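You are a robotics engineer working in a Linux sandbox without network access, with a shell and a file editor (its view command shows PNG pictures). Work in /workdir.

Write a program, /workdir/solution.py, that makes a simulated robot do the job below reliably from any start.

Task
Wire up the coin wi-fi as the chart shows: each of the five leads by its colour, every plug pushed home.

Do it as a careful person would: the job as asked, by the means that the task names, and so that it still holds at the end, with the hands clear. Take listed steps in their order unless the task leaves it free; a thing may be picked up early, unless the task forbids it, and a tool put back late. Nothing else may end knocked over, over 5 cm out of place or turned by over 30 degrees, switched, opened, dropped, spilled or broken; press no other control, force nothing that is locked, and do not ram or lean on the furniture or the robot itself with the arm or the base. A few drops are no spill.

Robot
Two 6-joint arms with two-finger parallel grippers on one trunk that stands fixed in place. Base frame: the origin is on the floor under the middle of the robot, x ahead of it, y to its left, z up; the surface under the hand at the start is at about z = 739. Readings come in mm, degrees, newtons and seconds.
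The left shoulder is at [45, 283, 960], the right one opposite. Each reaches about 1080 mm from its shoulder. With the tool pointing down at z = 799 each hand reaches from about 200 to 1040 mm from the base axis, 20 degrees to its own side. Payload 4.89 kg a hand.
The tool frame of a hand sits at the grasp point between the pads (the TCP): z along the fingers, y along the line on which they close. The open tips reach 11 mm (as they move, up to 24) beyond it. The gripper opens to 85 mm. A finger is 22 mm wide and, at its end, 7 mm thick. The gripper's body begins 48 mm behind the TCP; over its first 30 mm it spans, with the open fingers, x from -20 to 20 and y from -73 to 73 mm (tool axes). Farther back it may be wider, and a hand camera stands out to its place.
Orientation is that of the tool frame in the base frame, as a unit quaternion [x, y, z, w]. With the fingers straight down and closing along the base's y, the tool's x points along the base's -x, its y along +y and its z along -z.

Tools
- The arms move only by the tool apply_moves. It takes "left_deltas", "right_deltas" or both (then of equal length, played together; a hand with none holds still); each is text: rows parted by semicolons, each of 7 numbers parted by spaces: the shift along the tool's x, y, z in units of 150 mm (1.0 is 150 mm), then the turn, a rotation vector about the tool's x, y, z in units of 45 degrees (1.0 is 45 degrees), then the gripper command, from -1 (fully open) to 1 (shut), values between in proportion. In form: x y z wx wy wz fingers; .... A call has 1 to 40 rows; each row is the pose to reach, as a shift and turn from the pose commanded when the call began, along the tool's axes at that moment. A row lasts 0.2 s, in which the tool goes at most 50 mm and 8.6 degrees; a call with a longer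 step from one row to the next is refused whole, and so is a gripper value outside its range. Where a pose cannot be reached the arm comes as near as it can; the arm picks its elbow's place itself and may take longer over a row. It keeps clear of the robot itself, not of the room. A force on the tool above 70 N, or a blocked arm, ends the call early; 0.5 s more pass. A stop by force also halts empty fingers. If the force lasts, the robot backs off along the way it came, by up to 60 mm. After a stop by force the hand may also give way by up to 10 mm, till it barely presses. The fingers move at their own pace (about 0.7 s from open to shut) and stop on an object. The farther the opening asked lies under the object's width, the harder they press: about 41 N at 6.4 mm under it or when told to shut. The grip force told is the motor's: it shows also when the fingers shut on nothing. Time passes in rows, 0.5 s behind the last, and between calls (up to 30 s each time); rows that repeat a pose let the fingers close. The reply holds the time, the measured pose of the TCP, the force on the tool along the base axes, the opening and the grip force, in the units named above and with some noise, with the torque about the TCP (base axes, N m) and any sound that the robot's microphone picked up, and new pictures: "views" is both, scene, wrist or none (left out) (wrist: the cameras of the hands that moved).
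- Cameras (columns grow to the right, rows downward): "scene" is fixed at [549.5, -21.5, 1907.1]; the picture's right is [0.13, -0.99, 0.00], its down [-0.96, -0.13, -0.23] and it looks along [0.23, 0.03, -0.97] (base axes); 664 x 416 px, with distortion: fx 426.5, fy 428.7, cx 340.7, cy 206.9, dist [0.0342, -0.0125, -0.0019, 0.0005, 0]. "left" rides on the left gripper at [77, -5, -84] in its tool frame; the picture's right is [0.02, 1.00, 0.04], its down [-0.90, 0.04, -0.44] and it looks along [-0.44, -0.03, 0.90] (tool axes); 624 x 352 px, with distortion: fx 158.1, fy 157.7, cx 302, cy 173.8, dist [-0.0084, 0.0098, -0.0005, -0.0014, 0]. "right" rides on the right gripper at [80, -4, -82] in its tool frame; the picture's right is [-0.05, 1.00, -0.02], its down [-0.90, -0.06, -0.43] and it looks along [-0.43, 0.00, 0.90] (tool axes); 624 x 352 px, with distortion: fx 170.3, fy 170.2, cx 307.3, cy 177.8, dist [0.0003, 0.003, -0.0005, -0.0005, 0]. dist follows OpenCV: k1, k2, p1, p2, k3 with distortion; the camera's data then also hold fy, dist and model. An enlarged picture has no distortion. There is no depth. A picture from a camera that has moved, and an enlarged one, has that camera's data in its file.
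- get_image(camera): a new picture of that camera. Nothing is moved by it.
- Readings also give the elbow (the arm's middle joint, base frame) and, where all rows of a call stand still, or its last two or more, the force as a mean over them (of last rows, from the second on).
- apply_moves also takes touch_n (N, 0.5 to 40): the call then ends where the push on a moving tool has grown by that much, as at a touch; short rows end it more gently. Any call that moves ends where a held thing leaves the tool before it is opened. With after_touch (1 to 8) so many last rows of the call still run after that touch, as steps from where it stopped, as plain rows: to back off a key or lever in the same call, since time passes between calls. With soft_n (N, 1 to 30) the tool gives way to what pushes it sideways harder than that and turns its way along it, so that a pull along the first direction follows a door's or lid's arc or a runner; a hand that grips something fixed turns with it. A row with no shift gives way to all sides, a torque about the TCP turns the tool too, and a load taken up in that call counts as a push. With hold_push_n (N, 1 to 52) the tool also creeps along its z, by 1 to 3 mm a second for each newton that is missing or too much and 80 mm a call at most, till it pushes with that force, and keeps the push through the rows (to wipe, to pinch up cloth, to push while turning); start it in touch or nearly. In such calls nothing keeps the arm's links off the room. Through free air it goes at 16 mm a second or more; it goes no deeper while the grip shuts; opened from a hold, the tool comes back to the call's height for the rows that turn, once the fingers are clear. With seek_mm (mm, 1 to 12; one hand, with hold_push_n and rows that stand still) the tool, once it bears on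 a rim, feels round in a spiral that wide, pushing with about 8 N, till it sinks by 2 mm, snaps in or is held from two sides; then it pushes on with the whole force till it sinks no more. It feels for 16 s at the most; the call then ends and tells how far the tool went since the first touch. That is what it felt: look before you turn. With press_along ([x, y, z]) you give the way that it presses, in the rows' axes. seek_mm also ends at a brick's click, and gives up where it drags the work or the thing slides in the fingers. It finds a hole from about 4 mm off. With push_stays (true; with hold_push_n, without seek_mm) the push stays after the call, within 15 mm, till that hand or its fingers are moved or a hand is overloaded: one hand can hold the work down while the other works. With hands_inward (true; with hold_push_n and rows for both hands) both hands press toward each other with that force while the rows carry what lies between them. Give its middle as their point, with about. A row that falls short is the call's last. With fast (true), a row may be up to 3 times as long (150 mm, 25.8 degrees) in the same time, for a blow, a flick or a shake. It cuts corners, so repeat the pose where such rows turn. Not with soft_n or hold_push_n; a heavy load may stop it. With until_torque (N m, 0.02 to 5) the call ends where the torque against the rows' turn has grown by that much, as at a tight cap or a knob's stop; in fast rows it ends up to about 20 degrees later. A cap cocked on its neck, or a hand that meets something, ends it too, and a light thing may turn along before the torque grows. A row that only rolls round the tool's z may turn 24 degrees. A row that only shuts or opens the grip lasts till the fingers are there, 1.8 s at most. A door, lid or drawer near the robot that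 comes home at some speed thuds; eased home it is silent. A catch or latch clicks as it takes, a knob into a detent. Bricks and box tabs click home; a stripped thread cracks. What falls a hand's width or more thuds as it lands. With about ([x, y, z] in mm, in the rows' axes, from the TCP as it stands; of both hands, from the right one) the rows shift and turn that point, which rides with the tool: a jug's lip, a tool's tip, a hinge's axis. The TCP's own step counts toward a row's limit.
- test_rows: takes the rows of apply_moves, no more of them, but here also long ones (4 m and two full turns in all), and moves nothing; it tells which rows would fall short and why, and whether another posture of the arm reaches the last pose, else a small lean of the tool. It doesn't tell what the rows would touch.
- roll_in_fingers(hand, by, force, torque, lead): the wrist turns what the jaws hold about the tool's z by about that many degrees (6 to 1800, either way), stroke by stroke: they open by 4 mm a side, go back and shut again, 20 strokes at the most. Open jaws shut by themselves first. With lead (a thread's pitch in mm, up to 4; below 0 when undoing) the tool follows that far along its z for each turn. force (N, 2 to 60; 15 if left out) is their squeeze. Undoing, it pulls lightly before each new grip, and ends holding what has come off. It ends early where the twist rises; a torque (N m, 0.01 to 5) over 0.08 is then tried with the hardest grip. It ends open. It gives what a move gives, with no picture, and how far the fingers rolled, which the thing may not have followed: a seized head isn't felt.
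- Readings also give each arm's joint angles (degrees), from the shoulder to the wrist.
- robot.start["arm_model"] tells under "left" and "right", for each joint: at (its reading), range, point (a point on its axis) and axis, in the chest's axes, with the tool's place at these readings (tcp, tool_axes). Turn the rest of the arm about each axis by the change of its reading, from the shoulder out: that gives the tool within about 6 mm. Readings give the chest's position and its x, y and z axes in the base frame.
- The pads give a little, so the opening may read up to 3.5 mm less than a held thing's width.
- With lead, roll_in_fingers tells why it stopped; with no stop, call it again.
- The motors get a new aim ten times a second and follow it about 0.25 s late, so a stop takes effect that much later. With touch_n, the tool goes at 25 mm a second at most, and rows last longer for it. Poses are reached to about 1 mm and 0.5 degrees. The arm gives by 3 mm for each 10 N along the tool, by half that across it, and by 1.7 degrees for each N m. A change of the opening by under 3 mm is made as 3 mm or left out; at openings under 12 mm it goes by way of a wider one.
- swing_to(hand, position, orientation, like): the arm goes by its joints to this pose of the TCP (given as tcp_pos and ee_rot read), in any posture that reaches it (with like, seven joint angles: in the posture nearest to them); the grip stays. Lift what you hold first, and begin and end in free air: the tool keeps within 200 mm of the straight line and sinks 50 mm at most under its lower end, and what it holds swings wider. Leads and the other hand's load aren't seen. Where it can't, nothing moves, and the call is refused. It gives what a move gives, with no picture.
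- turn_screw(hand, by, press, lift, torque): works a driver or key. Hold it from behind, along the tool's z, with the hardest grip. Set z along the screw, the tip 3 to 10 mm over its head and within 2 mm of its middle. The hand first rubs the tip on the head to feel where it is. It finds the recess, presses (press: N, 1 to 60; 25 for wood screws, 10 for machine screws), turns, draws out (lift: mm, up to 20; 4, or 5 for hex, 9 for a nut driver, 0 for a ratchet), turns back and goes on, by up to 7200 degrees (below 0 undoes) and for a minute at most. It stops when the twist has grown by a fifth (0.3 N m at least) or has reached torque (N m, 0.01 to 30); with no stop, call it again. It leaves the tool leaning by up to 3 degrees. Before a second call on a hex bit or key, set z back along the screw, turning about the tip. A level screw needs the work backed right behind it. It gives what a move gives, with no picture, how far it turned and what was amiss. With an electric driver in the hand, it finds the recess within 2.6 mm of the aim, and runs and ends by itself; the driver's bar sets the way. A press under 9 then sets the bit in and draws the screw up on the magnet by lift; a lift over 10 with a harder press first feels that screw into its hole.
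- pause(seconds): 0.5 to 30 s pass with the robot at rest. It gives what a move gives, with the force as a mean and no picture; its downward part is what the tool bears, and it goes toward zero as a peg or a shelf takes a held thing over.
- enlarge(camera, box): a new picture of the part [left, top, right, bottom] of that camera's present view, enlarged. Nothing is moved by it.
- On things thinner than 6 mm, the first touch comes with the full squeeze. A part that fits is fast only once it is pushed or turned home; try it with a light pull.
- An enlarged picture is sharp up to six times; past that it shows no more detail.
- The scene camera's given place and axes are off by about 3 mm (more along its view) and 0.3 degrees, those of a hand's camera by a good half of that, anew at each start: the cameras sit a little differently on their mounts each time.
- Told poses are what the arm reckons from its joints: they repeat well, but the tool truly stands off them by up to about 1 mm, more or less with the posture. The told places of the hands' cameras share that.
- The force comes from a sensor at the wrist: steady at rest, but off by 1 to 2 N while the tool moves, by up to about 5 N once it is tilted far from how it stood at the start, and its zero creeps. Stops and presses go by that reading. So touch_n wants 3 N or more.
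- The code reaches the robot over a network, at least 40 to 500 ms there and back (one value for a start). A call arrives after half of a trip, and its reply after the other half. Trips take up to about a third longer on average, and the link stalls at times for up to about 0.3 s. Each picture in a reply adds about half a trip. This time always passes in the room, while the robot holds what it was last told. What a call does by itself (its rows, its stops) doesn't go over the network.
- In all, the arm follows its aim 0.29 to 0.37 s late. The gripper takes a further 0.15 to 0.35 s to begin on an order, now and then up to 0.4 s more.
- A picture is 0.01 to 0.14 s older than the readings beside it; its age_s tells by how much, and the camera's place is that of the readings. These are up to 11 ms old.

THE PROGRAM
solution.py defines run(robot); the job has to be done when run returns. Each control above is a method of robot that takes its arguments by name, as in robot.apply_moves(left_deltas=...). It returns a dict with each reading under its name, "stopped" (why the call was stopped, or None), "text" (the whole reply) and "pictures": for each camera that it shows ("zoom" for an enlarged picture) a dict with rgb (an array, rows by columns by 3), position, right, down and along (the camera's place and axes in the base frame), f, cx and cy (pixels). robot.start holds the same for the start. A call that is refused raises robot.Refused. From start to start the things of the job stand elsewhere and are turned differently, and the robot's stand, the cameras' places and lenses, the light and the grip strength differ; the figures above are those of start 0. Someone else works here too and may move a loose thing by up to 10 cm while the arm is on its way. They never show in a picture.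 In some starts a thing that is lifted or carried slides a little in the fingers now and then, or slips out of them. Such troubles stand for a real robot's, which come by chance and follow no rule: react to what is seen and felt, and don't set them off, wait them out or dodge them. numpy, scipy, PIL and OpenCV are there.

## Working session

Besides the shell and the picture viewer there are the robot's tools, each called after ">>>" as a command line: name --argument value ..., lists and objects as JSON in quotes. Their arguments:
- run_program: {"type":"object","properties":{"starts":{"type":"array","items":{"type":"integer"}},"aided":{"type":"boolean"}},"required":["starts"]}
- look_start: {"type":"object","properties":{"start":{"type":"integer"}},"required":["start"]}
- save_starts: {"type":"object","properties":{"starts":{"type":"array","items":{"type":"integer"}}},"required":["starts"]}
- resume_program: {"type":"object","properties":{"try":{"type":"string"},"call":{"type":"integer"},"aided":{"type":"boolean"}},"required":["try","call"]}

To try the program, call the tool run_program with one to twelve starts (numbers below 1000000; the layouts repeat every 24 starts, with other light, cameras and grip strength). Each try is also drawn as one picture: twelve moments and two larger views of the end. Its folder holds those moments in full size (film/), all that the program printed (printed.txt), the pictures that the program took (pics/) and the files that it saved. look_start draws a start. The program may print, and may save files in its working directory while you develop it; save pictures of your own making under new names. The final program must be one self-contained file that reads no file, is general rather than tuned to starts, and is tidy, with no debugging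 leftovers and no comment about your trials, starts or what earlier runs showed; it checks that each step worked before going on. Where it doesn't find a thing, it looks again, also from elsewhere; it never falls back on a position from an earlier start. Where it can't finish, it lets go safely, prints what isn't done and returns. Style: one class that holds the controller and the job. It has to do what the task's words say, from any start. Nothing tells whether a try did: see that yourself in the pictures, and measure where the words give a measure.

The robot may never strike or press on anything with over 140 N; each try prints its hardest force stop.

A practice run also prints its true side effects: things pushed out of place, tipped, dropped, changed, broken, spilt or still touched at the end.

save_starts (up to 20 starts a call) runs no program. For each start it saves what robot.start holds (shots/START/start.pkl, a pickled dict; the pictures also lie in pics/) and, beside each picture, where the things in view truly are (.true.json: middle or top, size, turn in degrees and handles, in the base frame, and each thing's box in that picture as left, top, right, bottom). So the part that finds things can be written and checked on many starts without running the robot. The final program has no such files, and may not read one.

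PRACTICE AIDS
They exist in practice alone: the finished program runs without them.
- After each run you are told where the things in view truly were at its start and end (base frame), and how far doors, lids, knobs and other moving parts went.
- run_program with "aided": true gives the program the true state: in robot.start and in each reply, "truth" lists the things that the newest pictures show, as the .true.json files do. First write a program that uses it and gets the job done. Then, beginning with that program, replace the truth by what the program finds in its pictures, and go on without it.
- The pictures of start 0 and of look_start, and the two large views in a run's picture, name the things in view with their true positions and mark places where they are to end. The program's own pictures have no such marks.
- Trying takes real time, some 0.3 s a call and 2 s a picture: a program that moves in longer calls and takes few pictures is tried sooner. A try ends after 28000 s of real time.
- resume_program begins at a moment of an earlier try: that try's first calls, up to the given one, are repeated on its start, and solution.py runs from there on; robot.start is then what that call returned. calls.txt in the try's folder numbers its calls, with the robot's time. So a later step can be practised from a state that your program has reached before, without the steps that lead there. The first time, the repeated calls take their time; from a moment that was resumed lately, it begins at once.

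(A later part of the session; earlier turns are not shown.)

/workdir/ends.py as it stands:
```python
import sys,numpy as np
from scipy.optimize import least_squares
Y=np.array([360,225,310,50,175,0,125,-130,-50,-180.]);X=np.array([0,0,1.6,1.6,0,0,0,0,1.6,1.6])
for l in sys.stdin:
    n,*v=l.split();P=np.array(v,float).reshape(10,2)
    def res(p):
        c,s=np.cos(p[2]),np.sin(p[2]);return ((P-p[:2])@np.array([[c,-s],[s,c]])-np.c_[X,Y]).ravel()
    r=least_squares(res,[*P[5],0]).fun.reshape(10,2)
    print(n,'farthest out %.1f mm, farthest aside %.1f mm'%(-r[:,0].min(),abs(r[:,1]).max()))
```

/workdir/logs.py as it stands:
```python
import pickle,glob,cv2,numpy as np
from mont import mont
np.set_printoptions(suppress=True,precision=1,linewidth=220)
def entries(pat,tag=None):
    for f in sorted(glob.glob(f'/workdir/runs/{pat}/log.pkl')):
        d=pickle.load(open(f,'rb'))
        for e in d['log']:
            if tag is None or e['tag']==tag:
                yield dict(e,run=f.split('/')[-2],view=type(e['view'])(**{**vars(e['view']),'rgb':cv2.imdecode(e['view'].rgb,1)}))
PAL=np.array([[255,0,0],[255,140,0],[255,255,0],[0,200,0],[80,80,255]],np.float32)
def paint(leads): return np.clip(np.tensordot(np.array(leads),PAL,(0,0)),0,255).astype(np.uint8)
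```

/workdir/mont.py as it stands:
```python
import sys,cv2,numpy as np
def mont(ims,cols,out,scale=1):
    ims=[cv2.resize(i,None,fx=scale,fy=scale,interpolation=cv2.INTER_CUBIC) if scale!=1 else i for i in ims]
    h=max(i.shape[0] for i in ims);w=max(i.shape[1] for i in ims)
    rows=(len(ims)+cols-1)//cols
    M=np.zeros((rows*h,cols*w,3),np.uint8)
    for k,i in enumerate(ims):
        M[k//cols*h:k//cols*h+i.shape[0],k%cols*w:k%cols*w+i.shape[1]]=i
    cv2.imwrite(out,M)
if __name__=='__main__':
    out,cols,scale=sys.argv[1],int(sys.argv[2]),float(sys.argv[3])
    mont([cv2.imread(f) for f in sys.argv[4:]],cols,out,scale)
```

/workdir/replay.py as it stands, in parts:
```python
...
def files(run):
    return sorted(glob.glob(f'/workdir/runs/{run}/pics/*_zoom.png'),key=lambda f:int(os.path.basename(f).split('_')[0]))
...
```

>>> run_program --starts '[6000,6002,6003,6005,6009,6010,6012,6015,6017,6018,6020,6022]'

```text
start 6000: the program ran to its end; ended at 840 s after 349 calls; force stops 0; side effects: none; picture: runs/047_start6000/film.png
truly, at the start (base frame, mm): red lead middle [671.0, 235.0, 742.0]; red plug middle [779.0, 286.0, 745.0], turned -77.0 degrees; red plug middle [764.0, 218.0, 745.0], turned -69.0 degrees; yellow lead middle [720.0, 73.0, 742.0]; yellow plug middle [812.0, 86.0, 745.0], turned -95.0 degrees; yellow plug middle [832.0, 50.0, 745.0], turned -86.0 degrees; black lead middle [683.0, -108.0, 745.0]; black plug middle [760.0, -29.0, 745.0], turned -55.0 degrees; black plug middle [776.0, -95.0, 746.0], turned -55.0 degrees; orange lead middle [655.0, -193.0, 744.0]; orange plug middle [765.0, -162.0, 746.0], turned -99.0 degrees; orange plug middle [748.0, -258.0, 745.0], turned -101.0 degrees; green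 lead middle [665.0, -290.0, 743.0]; green plug middle [776.0, -339.0, 745.0], turned -137.0 degrees; green plug middle [696.0, -392.0, 745.0], turned -129.0 degrees
truly, at the end (base frame, mm): red lead middle [789.0, 143.0, 762.0]; red plug middle [894.0, 197.0, 783.0], turned -98.0 degrees; red plug middle [876.0, 63.0, 784.0], turned -98.0 degrees; yellow lead middle [795.0, 29.0, 769.0]; yellow plug middle [890.0, 147.0, 784.0], turned -97.0 degrees; yellow plug middle [855.0, -111.0, 784.0], turned -98.0 degrees; black lead middle [771.0, -66.0, 763.0]; black plug middle [870.0, 13.0, 784.0], turned -98.0 degrees; black plug middle [846.0, -160.0, 784.0], turned -98.0 degrees; orange lead middle [770.0, -151.0, 766.0]; orange plug middle [863.0, -36.0, 784.0], turned -97.0 degrees; orange plug middle [829.0, -289.0, 785.0], turned -98.0 degrees; green lead middle [737.0, -255.0, 761.0]; green plug middle [841.0, -210.0, 784.0], turned -97.0 degrees; green plug middle [824.0, -339.0, 784.0], turned -98.0 degrees

start 6002: the program ran to its end; ended at 911 s after 436 calls; force stops 0; side effects: none; picture: runs/047_start6002/film.png
truly, at the start (base frame, mm): red lead middle [708.0, 379.0, 737.0]; red plug middle [830.0, 404.0, 740.0], turned -99.0 degrees; red plug middle [779.0, 291.0, 740.0], turned -112.0 degrees; yellow lead middle [625.0, 188.0, 737.0]; yellow plug middle [739.0, 220.0, 740.0], turned -106.0 degrees; yellow plug middle [708.0, 95.0, 740.0], turned -117.0 degrees; black lead middle [698.0, 14.0, 737.0]; black plug middle [808.0, 35.0, 740.0], turned -100.0 degrees; black plug middle [791.0, -33.0, 740.0], turned -93.0 degrees; orange lead middle [701.0, -161.0, 737.0]; orange plug middle [791.0, -155.0, 740.0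], turned -126.0 degrees; orange plug middle [803.0, -217.0, 740.0], turned -113.0 degrees; green lead middle [689.0, -259.0, 738.0]; green plug middle [752.0, -166.0, 740.0], turned -68.0 degrees; green plug middle [812.0, -264.0, 740.0], turned -57.0 degrees
truly, at the end (base frame, mm): red lead middle [751.0, 203.0, 757.0]; red plug middle [849.0, 271.0, 779.0], turned -90.0 degrees; red plug middle [849.0, 136.0, 779.0], turned -90.0 degrees; yellow lead middle [773.0, 91.0, 764.0]; yellow plug middle [851.0, 221.0, 779.0], turned -89.0 degrees; yellow plug middle [852.0, -39.0, 779.0], turned -90.0 degrees; black lead middle [757.0, -2.0, 756.0]; black plug middle [850.0, 86.0, 779.0], turned -89.0 degrees; black plug middle [851.0, -89.0, 779.0], turned -90.0 degrees; orange lead middle [774.0, -94.0, 766.0]; orange plug middle [850.0, 36.0, 778.0], turned -89.0 degrees; orange plug middle [852.0, -219.0, 779.0], turned -91.0 degrees; green lead middle [771.0, -162.0, 763.0]; green plug middle [853.0, -138.0, 779.0], turned -92.0 degrees; green plug middle [853.0, -268.0, 779.0], turned -92.0 degrees

start 6003: the program ran to its end; ended at 886 s after 450 calls; force stops 0; side effects: none; picture: runs/047_start6003/film.png
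truly, at the start (base frame, mm): red lead middle [706.0, 258.0, 739.0]; red plug middle [781.0, 357.0, 742.0], turned -62.0 degrees; red plug middle [818.0, 237.0, 742.0], turned -69.0 degrees; yellow lead middle [728.0, 67.0, 739.0]; yellow plug middle [816.0, 148.0, 742.0], turned -69.0 degrees; yellow plug middle [843.0, 13.0, 742.0], turned -95.0 degrees; black lead middle [741.0, 19.0, 740.0]; black plug middle [841.0, 107.0, 742.0], turned -66.0 degrees; black plug middle [839.0, -33.0, 742.0], turned -82.0 degrees; orange lead middle [710.0, -194.0, 739.0]; orange plug middle [811.0, -155.0, 742.0], turned -104.0 degrees; orange plug middle [802.0, -281.0, 742.0], turned -89.0 degrees; green lead middle [627.0, -179.0, 740.0]; green plug middle [731.0, -154.0, 742.0], turned -99.0 degrees; green plug middle [724.0, -182.0, 742.0], turned -65.0 degrees
truly, at the end (base frame, mm): red lead middle [810.0, 234.0, 759.0]; red plug middle [915.0, 289.0, 781.0], turned -97.0 degrees; red plug middle [899.0, 155.0, 781.0], turned -97.0 degrees; yellow lead middle [820.0, 119.0, 759.0]; yellow plug middle [911.0, 238.0, 781.0], turned -96.0 degrees; yellow plug middle [879.0, -19.0, 781.0], turned -99.0 degrees; black lead middle [790.0, 30.0, 758.0]; black plug middle [892.0, 105.0, 781.0], turned -97.0 degrees; black plug middle [871.0, -69.0, 781.0], turned -97.0 degrees; orange lead middle [794.0, -62.0, 764.0]; orange plug middle [886.0, 55.0, 781.0], turned -96.0 degrees; orange plug middle [855.0, -198.0, 781.0], turned -97.0 degrees; green lead middle [760.0, -171.0, 760.0]; green plug middle [867.0, -118.0, 781.0], turned -97.0 degrees; green plug middle [851.0, -247.0, 781.0], turned -97.0 degrees

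start 6005: the program ran to its end; ended at 913 s after 418 calls; force stops 0; side effects: none; picture: runs/047_start6005/film.png
truly, at the start (base frame, mm): red lead middle [640.0, 87.0, 748.0]; red plug middle [717.0, 85.0, 751.0], turned -157.0 degrees; red plug middle [709.0, -37.0, 751.0], turned -142.0 degrees; yellow lead middle [694.0, -74.0, 750.0]; yellow plug middle [787.0, -50.0, 751.0], turned -120.0 degrees; yellow plug middle [800.0, -147.0, 751.0], turned -106.0 degrees; black lead middle [628.0, -202.0, 749.0]; black plug middle [742.0, -162.0, 751.0], turned -100.0 degrees; black plug middle [715.0, -280.0, 751.0], turned -109.0 degrees; orange lead middle [651.0, -278.0, 751.0]; orange plug middle [771.0, -310.0, 751.0], turned -99.0 degrees; orange plug middle [695.0, -358.0, 751.0], turned -138.0 degrees; green lead middle [626.0, -481.0, 748.0]; green plug middle [706.0, -402.0, 751.0], turned -73.0 degrees; green plug middle [747.0, -521.0, 751.0], turned -98.0 degrees
truly, at the end (base frame, mm): red lead middle [765.0, 34.0, 769.0]; red plug middle [871.0, 89.0, 790.0], turned -99.0 degrees; red plug middle [852.0, -44.0, 790.0], turned -99.0 degrees; yellow lead middle [774.0, -79.0, 767.0]; yellow plug middle [866.0, 39.0, 790.0], turned -97.0 degrees; yellow plug middle [829.0, -217.0, 790.0], turned -99.0 degrees; black lead middle [742.0, -180.0, 771.0]; black plug middle [845.0, -94.0, 790.0], turned -98.0 degrees; black plug middle [820.0, -267.0, 790.0], turned -98.0 degrees; orange lead middle [746.0, -258.0, 766.0]; orange plug middle [837.0, -144.0, 790.0], turned -97.0 degrees; orange plug middle [801.0, -395.0, 790.0], turned -99.0 degrees; green lead middle [707.0, -368.0, 768.0]; green plug middle [814.0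, -317.0, 790.0], turned -98.0 degrees; green plug middle [796.0, -445.0, 790.0], turned -98.0 degrees

start 6009: the program ran to its end; ended at 961 s after 464 calls; force stops 0; side effects: none; picture: runs/047_start6009/film.png
truly, at the start (base frame, mm): red lead middle [685.0, 225.0, 751.0]; red plug middle [752.0, 329.0, 754.0], turned -65.0 degrees; red plug middle [806.0, 189.0, 754.0], turned -67.0 degrees; yellow lead middle [715.0, 35.0, 753.0]; yellow plug middle [799.0, 115.0, 755.0], turned -70.0 degrees; yellow plug middle [829.0, 19.0, 754.0], turned -74.0 degrees; black lead middle [741.0, 49.0, 752.0]; black plug middle [858.0, 60.0, 754.0], turned -110.0 degrees; black plug middle [814.0, -38.0, 754.0], turned -111.0 degrees; orange lead middle [738.0, -73.0, 754.0]; orange plug middle [860.0, -33.0, 755.0], turned -101.0 degrees; orange plug middle [796.0, -193.0, 754.0], turned -129.0 degrees; green lead middle [628.0, -206.0, 751.0]; green plug middle [746.0, -211.0, 754.0], turned -121.0 degrees; green plug middle [671.0, -329.0, 754.0], turned -140.0 degrees
truly, at the end (base frame, mm): red lead middle [819.0, 225.0, 770.0]; red plug middle [926.0, 270.0, 793.0], turned -100.0 degrees; red plug middle [903.0, 138.0, 793.0], turned -100.0 degrees; yellow lead middle [821.0, 94.0, 780.0]; yellow plug middle [919.0, 220.0, 793.0], turned -98.0 degrees; yellow plug middle [875.0, -35.0, 793.0], turned -100.0 degrees; black lead middle [791.0, 12.0, 775.0]; black plug middle [894.0, 89.0, 794.0], turned -101.0 degrees; black plug middle [864.0, -84.0, 793.0], turned -99.0 degrees; orange lead middle [788.0, -72.0, 776.0]; orange plug middle [886.0, 39.0, 794.0], turned -99.0 degrees; orange plug middle [842.0, -212.0,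 793.0], turned -100.0 degrees; green lead middle [748.0, -180.0, 771.0]; green plug middle [857.0, -134.0, 793.0], turned -100.0 degrees; green plug middle [835.0, -262.0, 793.0], turned -100.0 degrees

start 6010: the program ran to its end; ended at 855 s after 416 calls; force stops 0; side effects: none; picture: runs/047_start6010/film.png
truly, at the start (base frame, mm): red lead middle [705.0, 168.0, 751.0]; red plug middle [748.0, 243.0, 751.0], turned -62.0 degrees; red plug middle [802.0, 236.0, 751.0], turned -34.0 degrees; yellow lead middle [696.0, 119.0, 752.0]; yellow plug middle [837.0, 134.0, 751.0], turned -90.0 degrees; yellow plug middle [737.0, 48.0, 753.0], turned -100.0 degrees; black lead middle [698.0, 39.0, 749.0]; black plug middle [795.0, 91.0, 751.0], turned -78.0 degrees; black plug middle [804.0, 4.0, 751.0], turned -84.0 degrees; orange lead middle [683.0, -107.0, 749.0]; orange plug middle [781.0, -86.0, 751.0], turned -108.0 degrees; orange plug middle [785.0, -152.0, 751.0], turned -106.0 degrees; green lead middle [611.0, -152.0, 750.0]; green plug middle [729.0, -99.0, 751.0], turned -86.0 degrees; green plug middle [696.0, -199.0, 751.0], turned -72.0 degrees
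truly, at the end (base frame, mm): red lead middle [768.0, 234.0, 767.0]; red plug middle [868.0, 297.0, 790.0], turned -92.0 degrees; red plug middle [863.0, 162.0, 790.0], turned -92.0 degrees; yellow lead middle [792.0, 113.0, 778.0]; yellow plug middle [868.0, 246.0, 790.0], turned -92.0 degrees; yellow plug middle [858.0, -13.0, 790.0], turned -93.0 degrees; black lead middle [781.0, 55.0, 770.0]; black plug middle [861.0, 112.0, 790.0], turned -93.0 degrees; black plug middle [854.0, -63.0, 790.0], turned -93.0 degrees; orange lead middle [778.0, -64.0, 771.0]; orange plug middle [859.0, 62.0, 790.0], turned -92.0 degrees; orange plug middle [849.0, -193.0, 790.0], turned -93.0 degrees; green lead middle [757.0, -165.0, 770.0]; green plug middle [854.0, -113.0, 791.0], turned -92.0 degrees; green plug middle [849.0, -243.0, 790.0], turned -92.0 degrees

start 6012: the program ran to its end; ended at 820 s after 394 calls; force stops 0; side effects: none; picture: runs/047_start6012/film.png
truly, at the start (base frame, mm): red lead middle [634.0, 149.0, 743.0]; red plug middle [694.0, 239.0, 745.0], turned -59.0 degrees; red plug middle [751.0, 158.0, 745.0], turned -81.0 degrees; yellow lead middle [702.0, 142.0, 742.0]; yellow plug middle [794.0, 212.0, 745.0], turned -79.0 degrees; yellow plug middle [813.0, 114.0, 745.0], turned -79.0 degrees; black lead middle [757.0, 36.0, 742.0]; black plug middle [855.0, 75.0, 745.0], turned -106.0 degrees; black plug middle [856.0, -51.0, 745.0], turned -114.0 degrees; orange lead middle [654.0, -139.0, 743.0]; orange plug middle [752.0, -94.0, 745.0], turned -85.0 degrees; orange plug middle [757.0, -155.0, 745.0], turned -75.0 degrees; green lead middle [657.0, -188.0, 742.0]; green plug middle [783.0, -134.0,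 745.0], turned -89.0 degrees; green plug middle [729.0, -280.0, 745.0], turned -113.0 degrees
truly, at the end (base frame, mm): red lead middle [778.0, 206.0, 761.0]; red plug middle [878.0, 275.0, 783.0], turned -93.0 degrees; red plug middle [873.0, 141.0, 784.0], turned -92.0 degrees; yellow lead middle [793.0, 98.0, 776.0]; yellow plug middle [878.0, 225.0, 784.0], turned -92.0 degrees; yellow plug middle [868.0, -34.0, 784.0], turned -93.0 degrees; black lead middle [774.0, 8.0, 762.0]; black plug middle [870.0, 90.0, 784.0], turned -92.0 degrees; black plug middle [864.0, -84.0, 784.0], turned -93.0 degrees; orange lead middle [786.0, -83.0, 768.0]; orange plug middle [869.0, 40.0, 784.0], turned -92.0 degrees; orange plug middle [859.0, -214.0, 784.0], turned -92.0 degrees; green lead middle [768.0, -184.0, 763.0]; green plug middle [864.0, -134.0, 784.0], turned -92.0 degrees; green plug middle [859.0, -264.0, 784.0], turned -92.0 degrees

start 6015: the program ran to its end; ended at 707 s after 345 calls; force stops 0; side effects: none; picture: runs/047_start6015/film.png
truly, at the start (base frame, mm): red lead middle [661.0, 565.0, 739.0]; red plug middle [776.0, 570.0, 742.0], turned -119.0 degrees; red plug middle [706.0, 441.0, 742.0], turned -143.0 degrees; yellow lead middle [625.0, 330.0, 739.0]; yellow plug middle [734.0, 312.0, 742.0], turned -124.0 degrees; yellow plug middle [687.0, 230.0, 742.0], turned -127.0 degrees; black lead middle [634.0, 129.0, 739.0]; black plug middle [720.0, 201.0, 742.0], turned -69.0 degrees; black plug middle [737.0, 139.0, 742.0], turned -60.0 degrees; orange lead middle [720.0, 12.0, 739.0]; orange plug middle [768.0, 121.0, 742.0], turned -45.0 degrees; orange plug middle [851.0, -53.0, 742.0], turned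 -102.0 degrees; green lead middle [720.0, 1.0, 740.0]; green plug middle [836.0, 52.0, 742.0], turned -98.0 degrees; green plug middle [798.0, -106.0, 742.0], turned -123.0 degrees
truly, at the end (base frame, mm): red lead middle [694.0, 358.0, 759.0]; red plug middle [772.0, 448.0, 781.0], turned -76.0 degrees; red plug middle [805.0, 317.0, 781.0], turned -76.0 degrees; yellow lead middle [741.0, 255.0, 767.0]; yellow plug middle [786.0, 399.0, 781.0], turned -76.0 degrees; yellow plug middle [849.0, 147.0, 781.0], turned -76.0 degrees; black lead middle [748.0, 160.0, 759.0]; black plug middle [817.0, 268.0, 781.0], turned -76.0 degrees; black plug middle [859.0, 98.0, 781.0], turned -76.0 degrees; orange lead middle [787.0, 79.0, 759.0]; orange plug middle [829.0, 220.0, 781.0], turned -76.0 degrees; orange plug middle [890.0, -28.0, 781.0], turned -77.0 degrees; green lead middle [792.0, -38.0, 759.0]; green plug middle [873.0, 50.0, 781.0], turned -76.0 degrees; green plug middle [904.0, -76.0, 781.0], turned -76.0 degrees

start 6017: the program ran to its end; ended at 748 s after 368 calls; force stops 0; side effects: none; picture: runs/047_start6017/film.png
truly, at the start (base frame, mm): red lead middle [742.0, 348.0, 740.0]; red plug middle [841.0, 388.0, 744.0], turned -124.0 degrees; red plug middle [821.0, 230.0, 744.0], turned -120.0 degrees; yellow lead middle [764.0, 163.0, 740.0]; yellow plug middle [867.0, 191.0, 744.0], turned -81.0 degrees; yellow plug middle [862.0, 96.0, 744.0], turned -117.0 degrees; black lead middle [696.0, -1.0, 740.0]; black plug middle [752.0, 105.0, 744.0], turned -55.0 degrees; black plug middle [823.0, -33.0, 744.0], turned -90.0 degrees; orange lead middle [702.0, -143.0, 740.0]; orange plug middle [833.0,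 -117.0, 744.0], turned -95.0 degrees; orange plug middle [765.0, -217.0, 744.0], turned -98.0 degrees; green lead middle [651.0, -351.0, 740.0]; green plug middle [733.0, -309.0, 744.0], turned -103.0 degrees; green plug middle [766.0, -352.0, 744.0], turned -65.0 degrees
truly, at the end (base frame, mm): red lead middle [794.0, 192.0, 761.0]; red plug middle [896.0, 253.0, 782.0], turned -94.0 degrees; red plug middle [886.0, 118.0, 782.0], turned -94.0 degrees; yellow lead middle [807.0, 79.0, 766.0]; yellow plug middle [894.0, 202.0, 782.0], turned -93.0 degrees; yellow plug middle [875.0, -56.0, 783.0], turned -95.0 degrees; black lead middle [783.0, -15.0, 759.0]; black plug middle [882.0, 68.0, 782.0], turned -95.0 degrees; black plug middle [869.0, -106.0, 783.0], turned -94.0 degrees; orange lead middle [792.0, -100.0, 765.0]; orange plug middle [879.0, 18.0, 782.0], turned -94.0 degrees; orange plug middle [859.0, -236.0, 783.0], turned -95.0 degrees; green lead middle [763.0, -216.0, 761.0]; green plug middle [867.0, -156.0, 782.0], turned -94.0 degrees; green plug middle [857.0, -286.0, 783.0], turned -94.0 degrees

start 6018: the program ran to its end; ended at 960 s after 438 calls; force stops 0; side effects: none; picture: runs/047_start6018/film.png
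truly, at the start (base frame, mm): red lead middle [815.0, 36.0, 742.0]; red plug middle [951.0, 30.0, 745.0], turned -105.0 degrees; red plug middle [859.0, -37.0, 745.0], turned -92.0 degrees; yellow lead middle [622.0, -178.0, 742.0]; yellow plug middle [732.0, -159.0, 745.0], turned -105.0 degrees; yellow plug middle [714.0, -251.0, 745.0], turned -105.0 degrees; black lead middle [684.0, -334.0, 742.0]; black plug middle [814.0, -290.0, 745.0], turned -89.0 degrees; black plug middle [730.0, -455.0, 745.0], turned -137.0 degrees; orange lead middle [607.0, -453.0, 743.0]; orange plug middle [687.0, -375.0, 746.0], turned -88.0 degrees; orange plug middle [723.0, -530.0, 745.0], turned -97.0 degrees; green lead middle [538.0, -410.0, 743.0]; green plug middle [665.0, -440.0, 746.0], turned -125.0 degrees; green plug middle [551.0, -529.0, 745.0], turned -146.0 degrees
truly, at the end (base frame, mm): red lead middle [776.0, -81.0, 762.0]; red plug middle [886.0, -43.0, 784.0], turned -104.0 degrees; red plug middle [853.0, -174.0, 784.0], turned -104.0 degrees; yellow lead middle [769.0, -199.0, 772.0]; yellow plug middle [876.0, -92.0, 784.0], turned -103.0 degrees; yellow plug middle [813.0, -344.0, 784.0], turned -104.0 degrees; black lead middle [730.0, -286.0, 760.0]; black plug middle [841.0, -222.0, 784.0], turned -104.0 degrees; black plug middle [799.0, -392.0, 784.0], turned -105.0 degrees; orange lead middle [726.0, -374.0, 768.0]; orange plug middle [829.0, -271.0, 784.0], turned -104.0 degrees; orange plug middle [768.0, -518.0, 784.0], turned -104.0 degrees; green lead middle [677.0, -481.0, 763.0]; green plug middle [789.0, -441.0, 784.0], turned -104.0 degrees; green plug middle [758.0, -567.0, 784.0], turned -104.0 degrees

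start 6020: the program ran to its end; ended at 934 s after 444 calls; force stops 0; side effects: none; picture: runs/047_start6020/film.png
truly, at the start (base frame, mm): red lead middle [643.0, 310.0, 741.0]; red plug middle [730.0, 325.0, 744.0], turned -120.0 degrees; red plug middle [750.0, 243.0, 744.0], turned -104.0 degrees; yellow lead middle [645.0, 80.0, 741.0]; yellow plug middle [757.0, 124.0, 744.0], turned -118.0 degrees; yellow plug middle [731.0, 9.0, 744.0], turned -82.0 degrees; black lead middle [720.0, -109.0, 741.0]; black plug middle [798.0, -62.0, 744.0], turned -91.0 degrees; black plug middle [842.0, -125.0, 744.0], turned -80.0 degrees; orange lead middle [741.0, -128.0, 744.0]; orange plug middle [830.0, -53.0, 745.0], turned -94.0 degrees; orange plug middle [850.0, -170.0, 744.0], turned -72.0 degrees; green lead middle [805.0, -382.0, 741.0]; green plug middle [850.0, -273.0, 744.0], turned -53.0 degrees; green plug middle [935.0, -383.0, 744.0], turned -71.0 degrees
truly, at the end (base frame, mm): red lead middle [750.0, 166.0, 761.0]; red plug middle [836.0, 248.0, 782.0], turned -82.0 degrees; red plug middle [856.0, 114.0, 783.0], turned -82.0 degrees; yellow lead middle [789.0, 54.0, 774.0]; yellow plug middle [845.0, 198.0, 783.0], turned -81.0 degrees; yellow plug middle [883.0, -59.0, 783.0], turned -82.0 degrees; black lead middle [800.0, -58.0, 771.0]; black plug middle [863.0, 64.0, 784.0], turned 100.0 degrees; black plug middle [889.0, -109.0, 783.0], turned -82.0 degrees; orange lead middle [809.0, -120.0, 778.0]; orange plug middle [871.0, 15.0, 783.0], turned -81.0 degrees; orange plug middle [907.0, -237.0, 783.0], turned -83.0 degrees; green lead middle [807.0, -235.0, 770.0]; green plug middle [898.0, -158.0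, 783.0], turned -82.0 degrees; green plug middle [917.0, -286.0, 783.0], turned -82.0 degrees

start 6022: the program ran to its end; ended at 796 s after 374 calls; force stops 0; side effects: none; picture: runs/047_start6022/film.png
truly, at the start (base frame, mm): red lead middle [559.0, 142.0, 725.0]; red plug middle [663.0, 165.0, 737.0], turned -124.0 degrees; red plug middle [641.0, 51.0, 737.0], turned -111.0 degrees; yellow lead middle [749.0, 128.0, 734.0]; yellow plug middle [852.0, 112.0, 737.0], turned -119.0 degrees; yellow plug middle [838.0, 67.0, 737.0], turned -113.0 degrees; black lead middle [722.0, -166.0, 735.0]; black plug middle [772.0, -52.0, 737.0], turned -54.0 degrees; black plug middle [852.0, -206.0, 737.0], turned -89.0 degrees; orange lead middle [720.0, -202.0, 734.0]; orange plug middle [799.0, -120.0, 737.0], turned -86.0 degrees; orange plug middle [834.0, -292.0, 737.0], turned -114.0 degrees; green lead middle [839.0, -486.0, 734.0]; green plug middle [861.0, -365.0, 737.0], turned -38.0 degrees; green plug middle [966.0, -468.0, 737.0], turned -60.0 degrees
truly, at the end (base frame, mm): red lead middle [769.0, 119.0, 755.0]; red plug middle [860.0, 198.0, 776.0], turned -85.0 degrees; red plug middle [871.0, 63.0, 776.0], turned -85.0 degrees; yellow lead middle [799.0, 11.0, 761.0]; yellow plug middle [866.0, 147.0, 776.0], turned -84.0 degrees; yellow plug middle [888.0, -111.0, 776.0], turned -85.0 degrees; black lead middle [791.0, -83.0, 753.0]; black plug middle [876.0, 13.0, 776.0], turned -85.0 degrees; black plug middle [891.0, -161.0, 775.0], turned -85.0 degrees; orange lead middle [815.0, -170.0, 756.0]; orange plug middle [880.0, -37.0, 776.0], turned -85.0 degrees; orange plug middle [902.0, -290.0, 775.0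], turned -86.0 degrees; green lead middle [804.0, -285.0, 755.0]; green plug middle [897.0, -211.0, 776.0], turned -85.0 degrees; green plug middle [908.0, -340.0, 776.0], turned -85.0 degrees
```

```bash
cd /workdir && python ends.py <<E
6000 894 197 876 63 890 147 855 -111 870 13 846 -160 863 -36 829 -289 841 -210 824 -339
6002 849 271 849 136 851 221 852 -39 850 86 851 -89 850 36 852 -219 853 -138 853 -268
6003 915 289 899 155 911 238 879 -19 892 105 871 -69 886 55 855 -198 867 -118 851 -247
6005 871 89 852 -44 866 39 829 -217 845 -94 820 -267 837 -144 801 -395 814 -317 796 -445
6009 926 270 903 138 919 220 875 -35 894 89 864 -84 886 39 842 -212 857 -134 835 -262
6010 868 297 863 162 868 246 858 -13 861 112 854 -63 859 62 849 -193 854 -113 849 -243
6012 878 275 873 141 878 225 868 -34 870 90 864 -84 869 40 859 -214 864 -134 859 -264
6015 772 448 805 317 786 399 849 147 817 268 859 98 829 220 890 -28 873 50 904 -76
6017 896 253 886 118 894 202 875 -56 882 68 869 -106 879 18 859 -236 867 -156 857 -286
6018 886 -43 853 -174 876 -92 813 -344 841 -222 799 -392 829 -271 768 -518 789 -441 758 -567
6020 836 248 856 114 845 198 883 -59 863 64 889 -109 871 15 907 -237 898 -158 917 -286
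6022 860 198 871 63 866 147 888 -111 876 13 891 -161 880 -37 902 -290 897 -211 908 -340
E
for s in 6000 6002 6003 6005 6009 6010 6012 6015 6017 6018 6020 6022; do (r=$(python replay.py 047_start$s | tail -1); echo "$s close looks $(echo $r | grep -o 'C(' | wc -l) held looks $(echo $r | grep -o 'H(' | wc -l) printed $(wc -c < runs/047_start$s/printed.txt)") & done | sort; wait
python - <<'E'
from replay import *
F=files('047_start6020')[-3:]
mont([cv2.imread(f) for f in F]+[cv2.imread('runs/047_start6020/film.png')[600:952,:624]],2,'/tmp/m.png')
E
md5sum solution.py runs/047_start6020/solution.py
```

```text
6000 farthest out 0.5 mm, farthest aside 0.3 mm
6002 farthest out 0.6 mm, farthest aside 0.8 mm
6003 farthest out 0.5 mm, farthest aside 0.8 mm
6005 farthest out 0.6 mm, farthest aside 0.8 mm
6009 farthest out 0.5 mm, farthest aside 0.9 mm
6010 farthest out 0.2 mm, farthest aside 0.7 mm
6012 farthest out 0.9 mm, farthest aside 0.6 mm
6015 farthest out 0.4 mm, farthest aside 0.5 mm
6017 farthest out 0.3 mm, farthest aside 0.7 mm
6018 farthest out 0.4 mm, farthest aside 0.3 mm
6020 farthest out 0.8 mm, farthest aside 0.5 mm
6022 farthest out 0.5 mm, farthest aside 0.9 mm
6000 close looks 12 held looks 10 printed 0
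6002 close looks 15 held looks 10 printed 0
6003 close looks 14 held looks 11 printed 0
6005 close looks 14 held looks 10 printed 0
6009 close looks 17 held looks 10 printed 0
6010 close looks 14 held looks 10 printed 0
6012 close looks 13 held looks 10 printed 0
6015 close looks 11 held looks 10 printed 0
6017 close looks 13 held looks 10 printed 0
6018 close looks 15 held looks 10 printed 0
6020 close looks 16 held looks 10 printed 0
6022 close looks 12 held looks 10 printed 0
c76e8d9786bb0ef5844eabd25c9f6cf0  solution.py
c76e8d9786bb0ef5844eabd25c9f6cf0  runs/047_start6020/solution.py
```

View /tmp/m.png

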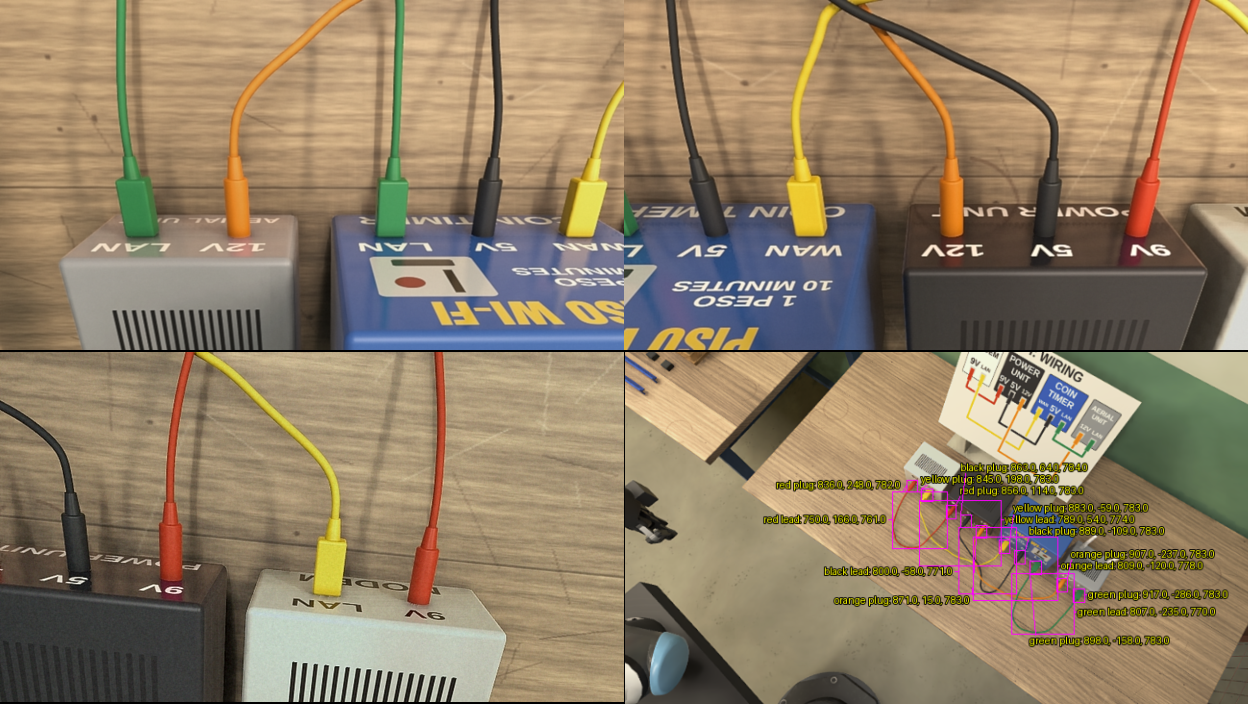

